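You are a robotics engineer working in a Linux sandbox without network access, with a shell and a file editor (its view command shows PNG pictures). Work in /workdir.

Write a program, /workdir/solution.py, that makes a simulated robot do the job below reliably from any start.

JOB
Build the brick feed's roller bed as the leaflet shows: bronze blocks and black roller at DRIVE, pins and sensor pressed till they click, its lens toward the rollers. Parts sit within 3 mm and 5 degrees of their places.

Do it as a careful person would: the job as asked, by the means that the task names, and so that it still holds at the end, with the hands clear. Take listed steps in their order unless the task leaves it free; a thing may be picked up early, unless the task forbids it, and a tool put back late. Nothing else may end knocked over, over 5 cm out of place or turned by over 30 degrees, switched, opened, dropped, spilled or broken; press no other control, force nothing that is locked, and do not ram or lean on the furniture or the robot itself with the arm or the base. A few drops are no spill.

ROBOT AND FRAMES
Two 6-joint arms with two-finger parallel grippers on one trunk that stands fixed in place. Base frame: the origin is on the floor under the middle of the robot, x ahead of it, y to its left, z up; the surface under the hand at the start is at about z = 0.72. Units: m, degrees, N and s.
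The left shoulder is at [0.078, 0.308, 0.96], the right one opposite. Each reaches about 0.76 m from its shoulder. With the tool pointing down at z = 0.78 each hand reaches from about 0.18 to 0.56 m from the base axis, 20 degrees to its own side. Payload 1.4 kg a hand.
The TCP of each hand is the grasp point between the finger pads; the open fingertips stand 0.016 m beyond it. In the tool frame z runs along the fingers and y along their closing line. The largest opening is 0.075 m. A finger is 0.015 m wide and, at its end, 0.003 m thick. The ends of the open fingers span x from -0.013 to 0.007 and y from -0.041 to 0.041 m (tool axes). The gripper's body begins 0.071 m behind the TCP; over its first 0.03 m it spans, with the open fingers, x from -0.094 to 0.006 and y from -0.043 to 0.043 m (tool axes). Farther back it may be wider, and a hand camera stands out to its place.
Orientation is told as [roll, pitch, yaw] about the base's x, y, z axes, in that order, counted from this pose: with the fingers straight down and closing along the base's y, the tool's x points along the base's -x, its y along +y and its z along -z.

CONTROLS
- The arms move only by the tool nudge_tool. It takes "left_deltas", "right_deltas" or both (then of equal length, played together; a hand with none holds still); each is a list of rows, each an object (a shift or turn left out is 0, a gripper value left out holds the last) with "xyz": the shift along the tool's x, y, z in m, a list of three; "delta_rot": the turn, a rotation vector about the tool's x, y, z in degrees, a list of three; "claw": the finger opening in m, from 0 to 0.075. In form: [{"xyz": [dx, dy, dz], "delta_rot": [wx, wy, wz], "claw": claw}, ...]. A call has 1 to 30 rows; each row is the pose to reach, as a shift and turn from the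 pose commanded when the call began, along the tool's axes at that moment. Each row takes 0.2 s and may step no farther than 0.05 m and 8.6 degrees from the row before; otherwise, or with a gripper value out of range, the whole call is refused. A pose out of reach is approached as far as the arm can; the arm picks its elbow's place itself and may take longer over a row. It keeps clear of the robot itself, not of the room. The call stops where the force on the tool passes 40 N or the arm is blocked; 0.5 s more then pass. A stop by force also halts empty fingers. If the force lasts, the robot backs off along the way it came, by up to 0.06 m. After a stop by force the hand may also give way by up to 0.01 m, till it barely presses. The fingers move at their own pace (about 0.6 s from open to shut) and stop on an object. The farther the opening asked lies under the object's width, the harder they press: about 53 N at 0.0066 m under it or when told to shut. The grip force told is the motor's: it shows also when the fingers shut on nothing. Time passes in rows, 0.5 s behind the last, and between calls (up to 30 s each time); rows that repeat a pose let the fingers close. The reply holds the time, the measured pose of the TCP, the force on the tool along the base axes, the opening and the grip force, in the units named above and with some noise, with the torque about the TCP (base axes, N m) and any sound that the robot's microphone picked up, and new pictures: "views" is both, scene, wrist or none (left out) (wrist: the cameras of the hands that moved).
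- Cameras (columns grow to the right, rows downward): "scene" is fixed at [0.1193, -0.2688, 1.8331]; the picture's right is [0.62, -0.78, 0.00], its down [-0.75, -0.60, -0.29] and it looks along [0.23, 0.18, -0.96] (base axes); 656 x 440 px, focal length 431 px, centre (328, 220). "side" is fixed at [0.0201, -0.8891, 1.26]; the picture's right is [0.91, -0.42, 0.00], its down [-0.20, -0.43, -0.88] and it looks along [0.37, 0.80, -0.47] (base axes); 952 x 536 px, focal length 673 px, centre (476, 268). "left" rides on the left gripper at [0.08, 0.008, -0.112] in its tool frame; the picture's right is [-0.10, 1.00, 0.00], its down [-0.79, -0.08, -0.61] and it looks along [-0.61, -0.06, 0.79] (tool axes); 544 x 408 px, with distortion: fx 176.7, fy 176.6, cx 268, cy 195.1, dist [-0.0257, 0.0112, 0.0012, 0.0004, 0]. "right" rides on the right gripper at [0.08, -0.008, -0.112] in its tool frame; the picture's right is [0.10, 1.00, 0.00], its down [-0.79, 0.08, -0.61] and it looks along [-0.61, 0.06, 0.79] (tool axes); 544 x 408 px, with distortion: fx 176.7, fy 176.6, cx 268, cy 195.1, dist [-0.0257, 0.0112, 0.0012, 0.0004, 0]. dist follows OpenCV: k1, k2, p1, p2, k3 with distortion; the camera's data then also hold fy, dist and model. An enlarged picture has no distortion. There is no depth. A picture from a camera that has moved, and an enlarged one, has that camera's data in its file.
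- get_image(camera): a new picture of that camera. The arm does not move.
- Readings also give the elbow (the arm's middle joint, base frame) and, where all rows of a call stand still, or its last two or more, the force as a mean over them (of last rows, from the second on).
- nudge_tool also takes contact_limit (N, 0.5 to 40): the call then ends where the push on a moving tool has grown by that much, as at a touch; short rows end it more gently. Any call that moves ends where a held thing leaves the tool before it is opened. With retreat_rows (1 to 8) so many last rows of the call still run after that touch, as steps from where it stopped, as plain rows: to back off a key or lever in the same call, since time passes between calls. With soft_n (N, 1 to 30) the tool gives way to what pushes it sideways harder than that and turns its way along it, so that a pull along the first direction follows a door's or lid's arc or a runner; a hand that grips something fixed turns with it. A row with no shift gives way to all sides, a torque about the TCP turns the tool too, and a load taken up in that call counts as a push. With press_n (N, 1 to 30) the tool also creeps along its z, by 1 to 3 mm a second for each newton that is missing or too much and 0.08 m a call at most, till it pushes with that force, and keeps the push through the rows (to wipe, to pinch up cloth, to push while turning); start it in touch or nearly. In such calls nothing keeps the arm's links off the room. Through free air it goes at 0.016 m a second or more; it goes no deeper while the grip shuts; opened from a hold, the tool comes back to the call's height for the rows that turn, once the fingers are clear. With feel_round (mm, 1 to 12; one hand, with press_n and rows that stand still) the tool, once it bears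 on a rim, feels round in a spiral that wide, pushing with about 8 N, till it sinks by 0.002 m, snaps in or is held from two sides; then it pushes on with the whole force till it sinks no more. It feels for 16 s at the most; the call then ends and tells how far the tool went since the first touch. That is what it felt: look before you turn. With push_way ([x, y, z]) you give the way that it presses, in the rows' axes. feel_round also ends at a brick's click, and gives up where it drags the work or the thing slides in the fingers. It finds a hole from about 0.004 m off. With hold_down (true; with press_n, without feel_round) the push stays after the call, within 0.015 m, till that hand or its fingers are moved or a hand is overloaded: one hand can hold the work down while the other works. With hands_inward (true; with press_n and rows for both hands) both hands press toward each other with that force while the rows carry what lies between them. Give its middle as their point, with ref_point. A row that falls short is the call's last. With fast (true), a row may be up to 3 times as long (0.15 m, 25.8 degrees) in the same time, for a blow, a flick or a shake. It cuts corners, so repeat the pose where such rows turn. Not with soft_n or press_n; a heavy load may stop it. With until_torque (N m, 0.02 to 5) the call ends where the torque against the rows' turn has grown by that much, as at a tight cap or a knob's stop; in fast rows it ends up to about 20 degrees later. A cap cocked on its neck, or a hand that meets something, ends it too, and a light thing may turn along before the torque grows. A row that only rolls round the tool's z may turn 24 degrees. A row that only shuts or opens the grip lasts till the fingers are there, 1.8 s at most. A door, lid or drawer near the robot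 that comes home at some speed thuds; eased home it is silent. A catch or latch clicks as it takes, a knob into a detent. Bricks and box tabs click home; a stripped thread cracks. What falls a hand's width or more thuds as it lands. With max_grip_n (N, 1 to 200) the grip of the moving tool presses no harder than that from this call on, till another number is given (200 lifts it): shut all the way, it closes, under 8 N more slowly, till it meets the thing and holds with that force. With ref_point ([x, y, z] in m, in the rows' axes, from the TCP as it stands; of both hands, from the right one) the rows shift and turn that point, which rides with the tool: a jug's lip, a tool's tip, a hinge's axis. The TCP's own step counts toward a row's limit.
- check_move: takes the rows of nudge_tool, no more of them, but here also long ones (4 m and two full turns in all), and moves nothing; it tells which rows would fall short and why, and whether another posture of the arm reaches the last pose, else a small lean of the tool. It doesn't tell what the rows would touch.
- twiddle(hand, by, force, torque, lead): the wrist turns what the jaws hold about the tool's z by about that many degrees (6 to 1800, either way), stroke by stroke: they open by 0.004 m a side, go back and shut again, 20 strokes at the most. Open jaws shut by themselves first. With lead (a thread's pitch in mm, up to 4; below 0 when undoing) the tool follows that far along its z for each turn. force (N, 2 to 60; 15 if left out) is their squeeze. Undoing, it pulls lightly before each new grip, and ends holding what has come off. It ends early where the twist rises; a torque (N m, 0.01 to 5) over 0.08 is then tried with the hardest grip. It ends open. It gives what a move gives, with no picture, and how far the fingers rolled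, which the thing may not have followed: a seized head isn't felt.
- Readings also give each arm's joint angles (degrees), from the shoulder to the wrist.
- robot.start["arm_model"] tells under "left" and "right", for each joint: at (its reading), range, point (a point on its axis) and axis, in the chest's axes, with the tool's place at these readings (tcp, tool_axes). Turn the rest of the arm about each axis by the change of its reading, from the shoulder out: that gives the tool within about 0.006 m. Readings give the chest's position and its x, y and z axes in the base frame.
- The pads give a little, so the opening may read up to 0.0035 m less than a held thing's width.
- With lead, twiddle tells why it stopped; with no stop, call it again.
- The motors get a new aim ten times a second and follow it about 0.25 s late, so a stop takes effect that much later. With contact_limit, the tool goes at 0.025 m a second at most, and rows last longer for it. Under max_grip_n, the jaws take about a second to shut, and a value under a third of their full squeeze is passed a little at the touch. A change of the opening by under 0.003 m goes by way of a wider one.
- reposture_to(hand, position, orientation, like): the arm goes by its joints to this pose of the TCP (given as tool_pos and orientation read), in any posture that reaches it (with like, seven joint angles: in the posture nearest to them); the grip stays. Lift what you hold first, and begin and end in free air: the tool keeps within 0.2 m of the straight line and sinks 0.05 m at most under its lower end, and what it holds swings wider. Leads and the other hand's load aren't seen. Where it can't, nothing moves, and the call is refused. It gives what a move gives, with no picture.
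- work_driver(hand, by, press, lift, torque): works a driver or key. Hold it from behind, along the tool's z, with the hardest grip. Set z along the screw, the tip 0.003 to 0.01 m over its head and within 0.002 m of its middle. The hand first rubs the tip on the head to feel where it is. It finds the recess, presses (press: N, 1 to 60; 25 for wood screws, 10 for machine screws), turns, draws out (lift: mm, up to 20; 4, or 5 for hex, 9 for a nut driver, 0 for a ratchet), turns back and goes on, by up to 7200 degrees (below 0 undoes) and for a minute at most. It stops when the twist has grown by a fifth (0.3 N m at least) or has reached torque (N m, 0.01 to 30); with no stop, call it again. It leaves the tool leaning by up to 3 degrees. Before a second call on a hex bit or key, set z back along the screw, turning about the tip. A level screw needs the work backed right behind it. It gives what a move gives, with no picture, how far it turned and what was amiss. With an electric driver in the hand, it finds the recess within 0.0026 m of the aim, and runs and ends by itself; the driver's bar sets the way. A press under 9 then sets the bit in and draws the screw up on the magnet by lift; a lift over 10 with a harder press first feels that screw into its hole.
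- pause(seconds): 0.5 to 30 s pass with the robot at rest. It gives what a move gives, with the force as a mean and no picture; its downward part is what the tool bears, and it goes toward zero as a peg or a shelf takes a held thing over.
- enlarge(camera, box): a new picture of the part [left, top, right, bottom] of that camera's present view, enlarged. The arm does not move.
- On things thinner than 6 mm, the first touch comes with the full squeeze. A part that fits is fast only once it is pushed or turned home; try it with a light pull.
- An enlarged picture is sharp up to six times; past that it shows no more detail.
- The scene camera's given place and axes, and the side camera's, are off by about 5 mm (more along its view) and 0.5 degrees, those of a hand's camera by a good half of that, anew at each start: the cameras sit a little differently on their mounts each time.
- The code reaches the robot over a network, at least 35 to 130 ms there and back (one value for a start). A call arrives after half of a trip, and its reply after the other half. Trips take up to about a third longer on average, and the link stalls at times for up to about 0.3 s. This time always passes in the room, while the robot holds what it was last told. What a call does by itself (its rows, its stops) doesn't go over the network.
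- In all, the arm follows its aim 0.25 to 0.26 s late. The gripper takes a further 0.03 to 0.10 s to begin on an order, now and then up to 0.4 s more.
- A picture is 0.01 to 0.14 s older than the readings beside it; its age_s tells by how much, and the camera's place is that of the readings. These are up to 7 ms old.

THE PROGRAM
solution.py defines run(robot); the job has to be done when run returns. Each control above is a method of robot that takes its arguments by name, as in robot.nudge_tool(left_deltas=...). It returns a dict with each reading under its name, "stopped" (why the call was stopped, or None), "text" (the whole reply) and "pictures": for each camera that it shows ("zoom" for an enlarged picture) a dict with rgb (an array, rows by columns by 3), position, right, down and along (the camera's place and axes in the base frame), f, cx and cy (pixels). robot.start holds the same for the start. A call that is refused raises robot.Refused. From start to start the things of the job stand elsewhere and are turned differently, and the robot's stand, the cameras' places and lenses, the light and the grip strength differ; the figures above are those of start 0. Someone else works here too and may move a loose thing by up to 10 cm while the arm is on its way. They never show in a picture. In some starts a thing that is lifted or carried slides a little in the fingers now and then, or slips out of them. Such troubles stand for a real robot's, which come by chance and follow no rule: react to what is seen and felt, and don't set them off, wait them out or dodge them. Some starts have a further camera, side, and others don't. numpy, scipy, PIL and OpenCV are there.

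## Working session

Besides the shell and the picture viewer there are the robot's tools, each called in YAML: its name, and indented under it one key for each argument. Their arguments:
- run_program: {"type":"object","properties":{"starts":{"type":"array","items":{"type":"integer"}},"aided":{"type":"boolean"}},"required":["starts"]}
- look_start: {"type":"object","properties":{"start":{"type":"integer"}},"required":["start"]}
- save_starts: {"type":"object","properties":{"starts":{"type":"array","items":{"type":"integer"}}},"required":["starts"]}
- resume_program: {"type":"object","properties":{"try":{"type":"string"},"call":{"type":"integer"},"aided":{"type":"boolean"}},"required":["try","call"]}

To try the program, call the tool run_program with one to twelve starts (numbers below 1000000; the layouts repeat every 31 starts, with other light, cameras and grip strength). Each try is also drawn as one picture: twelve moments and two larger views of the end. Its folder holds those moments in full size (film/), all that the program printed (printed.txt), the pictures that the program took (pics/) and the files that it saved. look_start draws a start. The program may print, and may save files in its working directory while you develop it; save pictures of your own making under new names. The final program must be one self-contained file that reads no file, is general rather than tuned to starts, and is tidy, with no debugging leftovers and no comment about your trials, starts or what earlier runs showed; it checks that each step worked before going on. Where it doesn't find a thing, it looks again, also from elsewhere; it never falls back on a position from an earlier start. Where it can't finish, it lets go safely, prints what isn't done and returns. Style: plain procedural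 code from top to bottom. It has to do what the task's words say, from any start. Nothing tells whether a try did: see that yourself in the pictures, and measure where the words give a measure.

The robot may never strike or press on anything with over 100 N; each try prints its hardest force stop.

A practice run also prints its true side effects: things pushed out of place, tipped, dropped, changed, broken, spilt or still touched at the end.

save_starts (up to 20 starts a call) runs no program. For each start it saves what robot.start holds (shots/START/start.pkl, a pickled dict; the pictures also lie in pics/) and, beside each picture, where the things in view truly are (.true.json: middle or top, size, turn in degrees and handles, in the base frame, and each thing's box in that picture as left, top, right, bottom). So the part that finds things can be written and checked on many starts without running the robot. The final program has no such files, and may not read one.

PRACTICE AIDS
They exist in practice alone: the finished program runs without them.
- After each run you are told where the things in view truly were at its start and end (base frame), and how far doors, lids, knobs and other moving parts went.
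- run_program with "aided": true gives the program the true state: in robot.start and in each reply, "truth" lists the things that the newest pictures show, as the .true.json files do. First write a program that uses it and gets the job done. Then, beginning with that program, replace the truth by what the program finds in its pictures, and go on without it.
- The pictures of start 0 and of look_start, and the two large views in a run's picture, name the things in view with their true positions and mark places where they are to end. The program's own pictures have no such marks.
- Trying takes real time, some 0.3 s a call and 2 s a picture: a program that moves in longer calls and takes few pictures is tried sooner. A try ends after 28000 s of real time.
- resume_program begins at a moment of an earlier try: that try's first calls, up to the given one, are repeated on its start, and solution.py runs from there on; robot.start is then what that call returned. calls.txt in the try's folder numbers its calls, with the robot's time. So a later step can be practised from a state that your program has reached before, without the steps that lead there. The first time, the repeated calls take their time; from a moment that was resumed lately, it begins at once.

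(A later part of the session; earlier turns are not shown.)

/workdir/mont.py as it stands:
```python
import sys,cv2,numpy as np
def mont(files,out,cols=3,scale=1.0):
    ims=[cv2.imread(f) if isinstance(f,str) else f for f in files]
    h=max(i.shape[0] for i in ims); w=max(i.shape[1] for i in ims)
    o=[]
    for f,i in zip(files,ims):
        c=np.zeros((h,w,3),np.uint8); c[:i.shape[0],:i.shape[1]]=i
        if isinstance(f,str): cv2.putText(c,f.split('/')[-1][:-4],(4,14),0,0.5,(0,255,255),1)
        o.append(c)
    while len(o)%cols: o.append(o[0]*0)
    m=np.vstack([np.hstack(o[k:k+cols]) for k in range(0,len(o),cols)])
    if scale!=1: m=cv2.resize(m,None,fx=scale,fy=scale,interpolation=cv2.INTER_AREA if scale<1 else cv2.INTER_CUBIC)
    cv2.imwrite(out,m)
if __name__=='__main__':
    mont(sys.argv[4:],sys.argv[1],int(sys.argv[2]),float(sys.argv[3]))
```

```bash
cd /workdir && ls && cat src/geo.py && cat src/see.py
```

```text
dims2.py
err1.py
err2.py
fing.py
fitdims.py
frameP.pkl
kin.py
lib0.py
mont.py
pics
runs
shots
solution.py
src
start0
t1.py
tri.py
import itertools

import cv2
import numpy as np
from scipy.spatial import ConvexHull
from scipy.spatial.transform import Rotation

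MM = 0.001
DEG = np.pi / 180
EX, EY, EZ = np.eye(3)


# ------------------------------------------------------------------ poses

def pose(position=(0, 0, 0), axes=np.eye(3)):
    T = np.eye(4)
    T[:3, :3], T[:3, 3] = axes, position
    return T


def turn(axis, degrees):
    return pose(axes=Rotation.from_rotvec(np.asarray(axis, float) * degrees * DEG).as_matrix())


def shift(x=0.0, y=0.0, z=0.0):
    """A shift given in millimetres."""
    return pose(np.array([x, y, z], float) * MM)


def inverse(T):
    return pose(-T[:3, :3].T @ T[:3, 3], T[:3, :3].T)


def carry(T, points):
    return np.asarray(points) @ T[:3, :3].T + T[:3, 3]


def twist_pose(twist):
    return pose(twist[:3], Rotation.from_rotvec(twist[3:]).as_matrix())


def pose_twist(T):
    return np.r_[T[:3, 3], Rotation.from_matrix(T[:3, :3]).as_rotvec()]


def unit(v):
    return v / (np.linalg.norm(v, axis=-1, keepdims=True) + 1e-12)


# ------------------------------------------------------------------ shapes (in millimetres)

def box(x, y, z):
    return np.array(list(itertools.product(x, y, z)), float)


def rod(profile, axis=2, at=(0, 0, 0), sides=24):
    """A turned piece from (place along the axis, radius) pairs."""
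    a = np.arange(sides) * 2 * np.pi / sides
    points = np.vstack([np.c_[r * np.cos(a), r * np.sin(a), np.full(sides, h)] for h, r in profile])
    return np.roll(points, axis + 1, axis=1) + at


def ring(x, y, z, radius, sides=12):
    a = np.arange(sides + 1) * 2 * np.pi / sides
    return np.c_[x + radius * np.cos(a), y + radius * np.sin(a), np.full(sides + 1, z)]


def depth_in(shape, points):
    """Distance of points from each convex piece of a shape; below zero inside."""
    return np.maximum.reduceat(points @ shape["planes"][:, :3].T + shape["planes"][:, 3], shape["first"], axis=1)


def make_shape(pieces, lines=(), step=2.0, edges=True):
    """Convex pieces and drawn lines, with sample points along every edge that can show."""
    planes, first, rows = [], [], []
    for piece in pieces:
        hull = ConvexHull(piece * MM)
        first.append(sum(map(len, planes)))
        planes.append(hull.equations[np.unique(np.round(hull.equations, 5), axis=0, return_index=True)[1]])
        for face, others in enumerate(hull.neighbors if edges else ()):
            for corner, other in enumerate(others):
                n1, n2 = hull.equations[face, :3], hull.equations[other, :3]
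                if other > face and n1 @ n2 < 0.9999:
                    rows.append((*hull.points[np.delete(hull.simplices[face], corner)], n1, n2, False))
    for line in lines:
        rows += [(a * MM, b * MM, EZ, EZ, True) for a, b in zip(line[:-1], line[1:])]
    shape = {"planes": np.vstack(planes), "first": np.array(first), "pieces": [p * MM for p in pieces]}
    corners = np.vstack(shape["pieces"])
    shape["middle"] = (corners.min(0) + corners.max(0)) / 2
    shape["radius"] = np.linalg.norm(corners - shape["middle"], axis=1).max()
    if not edges:
        return shape
    samples = []
    for a, b, n1, n2, drawn in rows:
        count = max(1, int(np.linalg.norm(b - a) / (step * MM)))
        samples += [np.r_[a + (b - a) * (k + 0.5) / count, unit(b - a), n1, n2, drawn] for k in range(count)]
    s = np.array(samples)
    points, tangent, n1, n2, drawn = s[:, :3], s[:, 3:6], s[:, 6:9], s[:, 9:12], s[:, 12] > 0
    rounded = (n1 * n2).sum(1) > np.cos(33 * DEG)
    across = np.cross(tangent, n1)
    filled = sum(depth_in(shape, points + 0.2 * MM * (np.cos(a) * n1 + np.sin(a) * across)).min(1) < 0
                 for a in (np.arange(16) + 0.31) * np.pi / 8)
    keep = drawn | np.where(rounded, filled <= 8, (filled != 8) & (filled < 15))
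    shape.update(points=points[keep], tangent=tangent[keep], n1=n1[keep], n2=n2[keep], rounded=(rounded & ~drawn)[keep])
    return shape


def hidden(eye, points, things):
    """Which points one of the (shape, pose) things hides from the eye."""
    out = np.zeros(len(points), bool)
    for shape, T in things:
        back = inverse(T)
        e, p = carry(back, eye), carry(back, points)
        way = unit(e - p)
        to_middle = shape["middle"] - p
        near = np.flatnonzero(~out & (np.linalg.norm(np.cross(to_middle, way), axis=1) < shape["radius"]))
        if not len(near):
            continue
        normal, offset = shape["planes"][:, :3], shape["planes"][:, 3] + 0.05 * MM
        gap, rate = (p[near] + 0.4 * MM * way[near]) @ normal.T + offset, (e - p[near]) @ normal.T
        t = -gap / np.where(np.abs(rate) < 1e-12, 1e-12, rate)
        enter = np.maximum.reduceat(np.where(rate < 0, t, 0), shape["first"], axis=1)
        leave = np.minimum.reduceat(np.where(rate >= 0, t, 1), shape["first"], axis=1)
        out[near] = (np.maximum(enter, 0) < np.minimum(leave, 1)).any(1)
    return out


# ------------------------------------------------------------------ pictures

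def camera_pose(picture):
    u, _, vt = np.linalg.svd(np.c_[picture["right"], picture["down"], picture["along"]])
    return pose(picture["position"], u @ vt)


def make_view(picture, T=None):
    """A picture with the pose T that its camera is believed to have."""
    return {"rgb": picture["rgb"], "T": camera_pose(picture) if T is None else T, "dist": picture.get("dist"),
            "f": np.array([picture["f"], picture.get("fy", picture["f"])]),
            "c": np.array([picture["cx"], picture["cy"]]) - 0.5, "memo": {}}


def project(view, points):
    q = carry(inverse(view["T"]), points)
    xy = q[..., :2] / np.maximum(q[..., 2:], 1e-3)
    if view["dist"] is not None:
        k1, k2, p1, p2 = view["dist"][:4]
        x, y = np.moveaxis(np.clip(xy, -3, 3), -1, 0)
        r2 = x * x + y * y
        radial = 1 + k1 * r2 + k2 * r2 * r2
        xy = np.stack([x * radial + 2 * p1 * x * y + p2 * (r2 + 2 * x * x),
                       y * radial + p1 * (r2 + 2 * y * y) + 2 * p2 * x * y], -1)
    return xy * view["f"] + view["c"]


def on_level(view, pixels, z):
    """Where the rays through pixels of an undistorted view meet the level z."""
    xy = (np.asarray(pixels, float) - view["c"]) / view["f"]
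    rays = np.concatenate([xy, np.ones_like(xy[..., :1])], -1) @ view["T"][:3, :3].T
    return view["T"][:3, 3] + rays * (z - view["T"][2, 3]) / rays[..., 2:]


def in_view(view, uv, margin=3):
    h, w = view["rgb"].shape[:2]
    return (uv[..., 0] > margin) & (uv[..., 0] < w - 1 - margin) & (uv[..., 1] > margin) & (uv[..., 1] < h - 1 - margin)


def sample(image, uv):
    uv = uv.astype(np.float32)
    return cv2.remap(image, uv[..., 0], uv[..., 1], cv2.INTER_LINEAR, borderMode=cv2.BORDER_REPLICATE)


def tones(view):
    """The picture on a scale where dark and bright edges weigh alike."""
    if "tones" not in view["memo"]:
        view["memo"]["tones"] = 100 * np.log(cv2.GaussianBlur(view["rgb"].astype(np.float32), (0, 0), 0.7) + 60)
    return view["memo"]["tones"]


def edge_distances(view):
    """For each of 12 directions, how far each pixel is from an edge that runs that way."""
    if "edges" not in view["memo"]:
        image = tones(view)
        gx, gy = cv2.Sobel(image, cv2.CV_32F, 1, 0) / 8, cv2.Sobel(image, cv2.CV_32F, 0, 1) / 8
        angle = 0.5 * np.arctan2(2 * (gx * gy).mean(2), (gx * gx - gy * gy).mean(2))
        size = np.sqrt((gx * gx + gy * gy).mean(2))
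        floor = max(1.2, 2.6 * np.median(size))
        thin = cv2.Canny((50 * size * np.cos(angle)).astype(np.int16), (50 * size * np.sin(angle)).astype(np.int16),
                         50 * floor, 75 * floor, L2gradient=True) > 0
        maps = [cv2.distanceTransform((~(thin & (np.abs(np.sin(angle - k * np.pi / 12)) < 0.29))).astype(np.uint8),
                                      cv2.DIST_L2, 3) for k in range(12)]
        view["memo"]["edges"] = np.minimum(np.array(maps), 100)
        view["memo"]["floor"] = floor
    return view["memo"]["edges"]


def outline(view, shape, T, others, most=600):
    """The visible edge points of a shape at T: their indices, pixels, picture normals and pixel motion per twist."""
    eye = view["T"][:3, 3]
    to_eye = carry(inverse(T), eye) - shape["points"]
    show = ~shape["rounded"] | ((to_eye * shape["n1"]).sum(1) * (to_eye * shape["n2"]).sum(1) < 0)
    show &= np.abs((unit(to_eye) * shape["tangent"]).sum(1)) < 0.97
    world = carry(T, shape["points"])
    show &= in_view(view, project(view, world)) & ((world - eye) @ view["T"][:3, 2] > 0.02)
    index = np.flatnonzero(show)
    if len(index) > 3 * most:
        index = np.sort(np.random.default_rng(0).choice(index, 3 * most, replace=False))
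    index = index[~hidden(eye, world[index], [(shape, T)] + list(others))]
    index = index[np.linspace(0, len(index) - 1, min(most, len(index))).astype(int)]
    local, world = shape["points"][index], world[index]
    uv = project(view, world)
    slope = np.stack([(project(view, world + 1e-4 * axis) - uv) / 1e-4 for axis in T[:3, :3].T], -1)
    along = unit(np.einsum("nij,nj->ni", slope, shape["tangent"][index]))
    return {"index": index, "uv": uv, "normal": np.c_[-along[:, 1], along[:, 0]], "local": local,
            "motion": np.concatenate([slope, np.cross(local[:, None, :], slope)], 2)}


def edge_offsets(view, line, reach):
    """Offsets and strengths of the edges found along each normal of an outline."""
    edge_distances(view)
    steps = np.arange(-reach - 1, reach + 1.1, 0.5)
    normal = line["normal"]
    grid = line["uv"][:, None, :] + steps[None, :, None] * normal[:, None, :]
    along = np.c_[normal[:, 1], -normal[:, 0]][:, None, :]
    profile = sum(sample(tones(view), grid + k * along) for k in (-1.0, 0.0, 1.0)) / 3
    size = np.sqrt(((profile[:, 2:] - profile[:, :-2]) ** 2).mean(2))
    a, b, c = size[:, :-2], size[:, 1:-1], size[:, 2:]
    peak = (b >= a) & (b > c) & (b > view["memo"]["floor"])
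    offset = steps[2:-2] + 0.25 * (a - c) / np.minimum(a - 2 * b + c, -1e-6) * peak
    return offset, peak * b / (b + 4)


def search_pose(view, shape, T, spread, others, rng, count=1500):
    """A coarse search round T, among twists of covariance spread, for the pose whose edges lie on the picture's."""
    maps = edge_distances(view)
    line = outline(view, shape, T, others, 260)
    if len(line["uv"]) < 12:
        return T
    root = np.linalg.cholesky(spread + 1e-14 * np.eye(6))
    way = np.round(np.arctan2(line["normal"][:, 1], line["normal"][:, 0]) / (np.pi / 12)).astype(int) % 12
    reach = np.einsum("nij,jk->nik", line["motion"], root)
    size = np.sqrt((reach ** 2).sum((1, 2)).mean())
    h, w = maps.shape[1:]
    tries = rng.normal(size=(count, 6)) * 1.2
    tries[0] = 0
    metric = np.einsum("nij,nik->jk", reach, reach) / len(reach)
    values, axes = np.linalg.eigh(metric)
    width = max(size / 3, 1.5)
    while True:
        twists = tries @ root.T
        moved = line["local"] @ Rotation.from_rotvec(twists[:, 3:]).as_matrix().transpose(0, 2, 1) + twists[:, None, :3]
        uv = np.round(project(view, carry(T, moved))).astype(int)
        gap = maps[way, np.clip(uv[..., 1], 0, h - 1), np.clip(uv[..., 0], 0, w - 1)]
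        score = (in_view(view, uv, 0) / (1 + (gap / width) ** 2)).mean(1) - 0.003 * (tries ** 2).sum(1)
        order = np.argsort(-score)
        if width <= 1.5:
            return T @ twist_pose(twists[order[0]])
        best = tries[order[:count // 25]]
        width = max(width * 0.7, 1.49)
        jitter = rng.normal(size=(count, 6)) * np.minimum(0.45, 0.8 * width / np.sqrt(np.maximum(values, 1e-9))) @ axes.T
        jitter[:len(best)] = 0
        tries = np.tile(best, (25, 1)) + jitter


def refine_pose(views, shape, T, centre, spread, others, widths=(2.5, 1.5, 1.0, 0.7)):
    """Pulls the edges of a shape onto those of the views. Gives the pose, its covariance and the share of edges met."""
    prior = np.linalg.inv(spread + 1e-14 * np.eye(6))
    share, cover = 0.0, spread
    for width in widths:
        lines = [(view, outline(view, shape, T, others)) for view in views]
        lines = [(view, line) for view, line in lines if len(line["uv"]) > 5]
        if not lines:
            return T, spread, 0.0
        J = np.vstack([np.einsum("ni,nij->nj", line["normal"], line["motion"]) for _, line in lines])
        offset, strength = map(np.vstack, zip(*[edge_offsets(view, line, int(3 * width) + 1) for view, line in lines]))
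        back, step = pose_twist(inverse(T) @ centre), np.zeros(6)
        for _ in range(6):
            weight = strength * np.exp(-0.5 * ((offset - (J @ step)[:, None]) / width) ** 2)
            total = weight.sum(1)
            aim = (weight * offset).sum(1) / (total + 1e-9)
            trust = total / (total + 0.15) / width ** 2 * min(0.5, 40 / len(J) ** 0.85)
            cover = np.linalg.inv(J.T @ (J * trust[:, None]) + prior)
            step = cover @ (J.T @ (trust * aim) + prior @ back)
        T = T @ twist_pose(step)
        share = float((total > 0.15).mean())
    return T, cover, share


def locate(view, shape, T, spread, others=(), rounds=2):
    """The pose of a shape that is expected at T, as the best of a few searches."""
    found = [refine_pose([view], shape, T, T, spread, others)]
    for seed in range(rounds):
        start = search_pose(view, shape, T, spread, others, np.random.default_rng(seed))
        found.append(refine_pose([view], shape, start, T, spread, others))
    prior = np.linalg.inv(spread + 1e-14 * np.eye(6))
    away = [pose_twist(inverse(T) @ f[0]) for f in found]
    return found[int(np.argmax([f[2] - 0.002 * a @ prior @ a for f, a in zip(found, away)]))]


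def spread_of(mm, degrees):
    return np.diag(np.r_[np.broadcast_to(mm, 3) * MM, np.broadcast_to(degrees, 3) * DEG] ** 2)


def spread_in(spread, source, target):
    """A covariance of twists at the pose source, told at the pose target."""
    T = inverse(target) @ source
    R = T[:3, :3]
    A = np.block([[R, np.cross(T[:3, 3], R.T).T], [np.zeros((3, 3)), R]])
    return A @ spread @ A.T
```

```bash
cd /workdir && cat kin.py && cat lib0.py && cat err2.py && cat err1.py
```

```text
import numpy as np, pickle
from scipy.spatial.transform import Rotation as Rot
R0=np.diag([-1.,1,-1])
def ori(o): return Rot.from_euler('xyz',o,degrees=True).as_matrix()@R0
def eul(R): return Rot.from_matrix(R@R0).as_euler('xyz',degrees=True)
def fk(m,q,chest=np.array([0,0,0.96])):
    R=np.eye(3); t=np.zeros(3)
    for k in range(7):
        a=np.array(m['axis'][k]); 
        if not a.any(): continue
        Q=Rot.from_rotvec(a/np.linalg.norm(a)*np.radians(q[k]-m['at'][k])).as_matrix()
        p=np.array(m['point'][k])
        t=t+R@(p-Q@p); R=R@Q
    return R@np.array(m['tcp'])+t+chest, R@np.array(m['tool_axes']).T
if __name__=='__main__':
    for i in range(4):
        s=pickle.load(open(f'shots/{i}/start.pkl','rb'))
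        for h in ['left','right']:
            m=s['arm_model'][h]
            # joints at reference
            q=[0,0,0,90,90,90,0]
            R=np.eye(3); t=np.zeros(3); out=[]
            for k in range(7):
                a=np.array(m['axis'][k]); p=np.array(m['point'][k])
                if not a.any(): continue
                out.append((np.round(R@p+t,4).tolist(),np.round(R@a,3).tolist()))
                Q=Rot.from_rotvec(a/np.linalg.norm(a)*np.radians(q[k]-m['at'][k])).as_matrix()
                t=t+R@(p-Q@p); R=R@Q
            p,RR=fk(m,q)
            print(h,out,np.round(p,4),np.round(eul(RR),2))

def ik(hand,p,R):
    s=1 if hand=='left' else -1
    w=np.array(p)-0.1663*R[:,2]-0.044*R[:,0]-np.array([0.06,0.3*s,0.96])
    az=np.arctan2(w[1],w[0]); er=np.array([np.cos(az),np.sin(az),0]); et=np.array([-np.sin(az),np.cos(az),0]); ez=np.array([0,0,1.])
    z=R[:,2]; side=np.arcsin(np.clip(z@et,-1,1)); pitch=np.arctan2(z@er,z[2])%(2*np.pi)
    r=w@er-0.02-0.074*np.sin(pitch); h=w[2]-0.074*np.cos(pitch)
    d=np.hypot(r,h); a,b=0.264,np.hypot(0.245,0.06)
    c=(d*d-a*a-b*b)/(2*a*b)
    bend=np.arccos(np.clip(c,-1,1))
    q2=np.arctan2(r,h)-np.arctan2(b*np.sin(bend),a+b*np.cos(bend)); q4=bend+np.arctan2(0.06,0.245)
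    x0=np.cos(pitch)*er-np.sin(pitch)*ez
    y0=np.cross(z,x0)
    roll=np.arctan2(R[:,0]@y0,R[:,0]@x0)
    q=np.degrees([-s*az,q2,0,q4,pitch-q2-q4,np.pi/2+s*side,-s*roll])
    return q,a+b-d
def lean_R(yaw,lean,side=0):
    return Rot.from_euler('z',yaw,degrees=True).as_matrix()@Rot.from_euler('y',-lean,degrees=True).as_matrix()@Rot.from_euler('x',side,degrees=True).as_matrix()@R0
import numpy as np, cv2, pickle
from scipy.spatial.transform import Rotation as Rot
R0=np.diag([-1.,1,-1])
def ori(o): return Rot.from_euler('xyz',o,degrees=True).as_matrix()@R0
def eul(R): return Rot.from_matrix(R@R0).as_euler('xyz',degrees=True)
def lean_R(yaw,lean,side=0):
    return Rot.from_euler('z',yaw,degrees=True).as_matrix()@Rot.from_euler('y',-lean,degrees=True).as_matrix()@Rot.from_euler('x',side,degrees=True).as_matrix()@R0
CMD={}; LOG=[]
def init(robot):
    for h in ('left','right'):
        CMD[h]=(np.array(robot.start[h+'_tool_pos']),ori(robot.start[h+'_orientation']))
    LOG.append(('start',robot.start))
def go(robot,h,p,R=None,claw=None,hold=0,step=0.04,**kw):
    p0,Ra=CMD[h]; R=Ra if R is None else R; p=np.array(p,float)
    d=Ra.T@(p-p0); w=Rot.from_matrix(Ra.T@R).as_rotvec(degrees=True)
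    n=int(max(1,np.ceil(np.linalg.norm(d)/step),np.ceil(np.linalg.norm(w)/8)))
    rows=[{'xyz':(d*min(k,n)/n).tolist(),'delta_rot':(w*min(k,n)/n).tolist()} for k in range(1,n+1+hold)]
    if claw is not None:
        for r in rows: r['claw']=claw
    r=robot.nudge_tool(**{h+'_deltas':rows},**kw)
    CMD[h]=(p,R)
    e=Rot.from_matrix(ori(r[h+'_orientation'])@R.T).as_rotvec(degrees=True)
    print(h,'t',r['time'],'cmd',np.round(p,4),'err mm',np.round(1000*(np.array(r[h+'_tool_pos'])-p),1),'deg',np.round(e,1),'F',r[h+'_force'],'w',r[h+'_width'],r['stopped'],r[h+'_joint angles'])
    LOG.append(('go',dict(r,cmd=(h,p,R))))
    return r
def proj(c,p):
    d=np.array(p)-c['position']; z=d@c['along']
    return c['cx']+c['f']*(d@c['right'])/z, c['cy']+c['f']*(d@c['down'])/z
def zoom(robot,name,c,p,k=6):
    u,v=proj(c,p); H,W=c['rgb'].shape[:2]; w,h=W/k/2,H/k/2
    u=np.clip(u,w,W-w); v=np.clip(v,h,H-h)
    r=robot.enlarge(camera=name,box=[int(u-w),int(v-h),int(u+w),int(v+h)])
    LOG.append(('zoom',dict(r,cam=name)))
    return r
def save(): pickle.dump(LOG,open('log.pkl','wb'))
exec(open('fitdims.py').read().split("if __name__")[0])
import kin,sys
np.set_printoptions(suppress=True,linewidth=200,precision=2)
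def chain(h,q):
    s=1 if h=='left' else -1
    pts=np.array([[0.06,0.3*s,0.92],[0.08,0.3*s,0.96],[0.08,0.3*s,1.224],[0.325,0.3*s,1.284],[0.325,0.3*s,1.21],[0.325,0.3*s,1.17]])
    ax=np.array([[0,0,-s],[0,1,0],[0,1,0],[0,1,0],[s,0,0],[0,0,s]],float)
    T=np.eye(4); P=[];A=[];Ts=[]
    for p,a,d in zip(pts,ax,np.array(q)-[0,0,90,90,90,0]):
        P.append(carry(T,p)); A.append(T[:3,:3]@a); T=T@pose(p)@turn(a,d)@pose(-p); Ts.append(T)
    H=T@pose((0.281,0.3*s,1.0437),kin.R0)
    P=np.array(P);A=np.array(A)
    J=np.vstack([np.cross(A,H[:3,3]-P).T,A.T])
    coms=[(1,carry(Ts[1],(0.08,0.3*s,1.09)),1.2),(2,carry(Ts[2],(0.2,0.3*s,1.27)),1.0),(3,carry(Ts[3],(0.325,0.3*s,1.23)),0.45),(5,carry(Ts[5],(0.32,0.3*s,1.14)),0.9)]
    tau=np.array([sum(np.cross(c-P[j],[0,0,-9.8*m])@A[j] for k,c,m in coms if k>=j) for j in range(6)])
    return H,J,tau
if __name__=='__main__':
  for run in sys.argv[1:]:
    res=pickle.load(open(f'runs/{run}/err.pkl','rb'))
    for mode in ('off','off+grav','off+grav+dir','off+grav+lin','all'):
      for hand in ('right','left'):
        A=[];b=[]
        for h,H,Ht,s,q,cmd,v in res:
            if h!=hand: continue
            q=kin.ik(h,H[:3,3],H[:3,:3])[0][[0,1,3,4,5,6]]; qc=kin.ik(h,cmd[1],cmd[2])[0][[0,1,3,4,5,6]]
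            H2,J,tau=chain(h,q); e=pose_twist(inverse(H)@Ht); R=H[:3,:3]; B=np.block([[R,0*R],[0*R,R]])
            cols=[J*DEG,B*np.r_[[MM]*3,[DEG]*3]*np.r_[2,2,2,.3,.3,.3],np.vstack([np.eye(3)*MM,np.zeros((3,3))])]
            if 'grav' in mode or mode=='all': cols.append(J*DEG*tau*0.3)
            if 'dir' in mode or mode=='all': cols.append(J*DEG*np.clip((qc-q)/0.3,-1,1)*0.2)
            if 'lin' in mode or mode=='all': cols.append(J*DEG*(q-[35,45,70,45,100,40])/60*0.5)
            W=np.r_[[1/MM/0.5]*3,[1/DEG/0.15]*3]
            A.append(np.hstack(cols)*W[:,None]); b.append(B@e*W)
        A=np.vstack(A); b=np.concatenate(b)
        x=np.linalg.solve(A.T@A+np.eye(A.shape[1])/4,A.T@b); r=((b-A@x).reshape(-1,6)/W)/np.r_[[MM]*3,[DEG]*3]
        print(run,mode,hand,'rms',r.std(0)); print('     off',x[:6],'cam',x[6:12]*np.r_[2,2,2,.3,.3,.3],'F',x[12:15],x[15:]*0.3)
exec(open('fitdims.py').read().split("if __name__")[0])
import kin,time,sys
from mont import mont
P=dict(px=82,py=135,pz=4,wx=70,t=11.7,L=135,sb=28,s1=30,s2=90,sw=24.9,H=54.1,cy=1.4,cz=1.9,hy=122,hr=3.5,dr=2.8,d1=59,d2=62,dr2=1.5,dy=60,q0=76,q1=118,qy=14,qz=47.5,k0=88.6,k1=115.4,ky=13.4,kz=58.3)
sh=make_shape(*frame(P))
def fingers(w):
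    return make_shape([np.vstack([box((-13,7),(s*w/2,s*(w/2+3)),(16,)),box((-94,8),(s*w/2,s*(w/2+30)),(-71,))]) for s in (-1,1)]+[box((-100,10),(-60,60),(-200,-66))],edges=False)
if __name__=='__main__':
  out={}
  for run in sys.argv[1:]:
    L=pickle.load(open(f'runs/{run}/log.pkl','rb')); F=pose(L[1][1]); ims=[]; res=[]
    for k,r in L:
        if k=='go' and r['pictures'] and r['cmd'][1][2]<0.879:
            h=r['cmd'][0]; v=make_view(r['pictures'][h]); H=pose(r[h+'_tool_pos'],kin.ori(r[h+'_orientation']))
            t=time.time(); oth=[(fingers(r[h+'_width']*1000),H)]
            T,C,s=locate(v,sh,F,spread_in(spread_of(5,2.5),H,F),oth,3)
            E=inverse(H)@F@inverse(T)@H; e=pose_twist(E)
            res.append((h,H,H@E,s,r[h+'_joint angles'],r['cmd'],v))
            print(h[0],round(s,2),'tool',np.round(e[:3]/MM,1),np.round(e[3:]/DEG,1),'world',np.round(H[:3,:3]@e[:3]/MM,1),np.round(H[:3,:3]@e[3:]/DEG,1),np.round(r[h+'_joint angles']).astype(int)[[0,1,3,4,5,6]],round(time.time()-t,1))
            ims.append(draw(v,[(sh,T)],oth,1.2))
    mont(ims[::4][:9],'pics/a.png',3)
    pickle.dump(res,open(f'runs/{run}/err.pkl','wb'))
```

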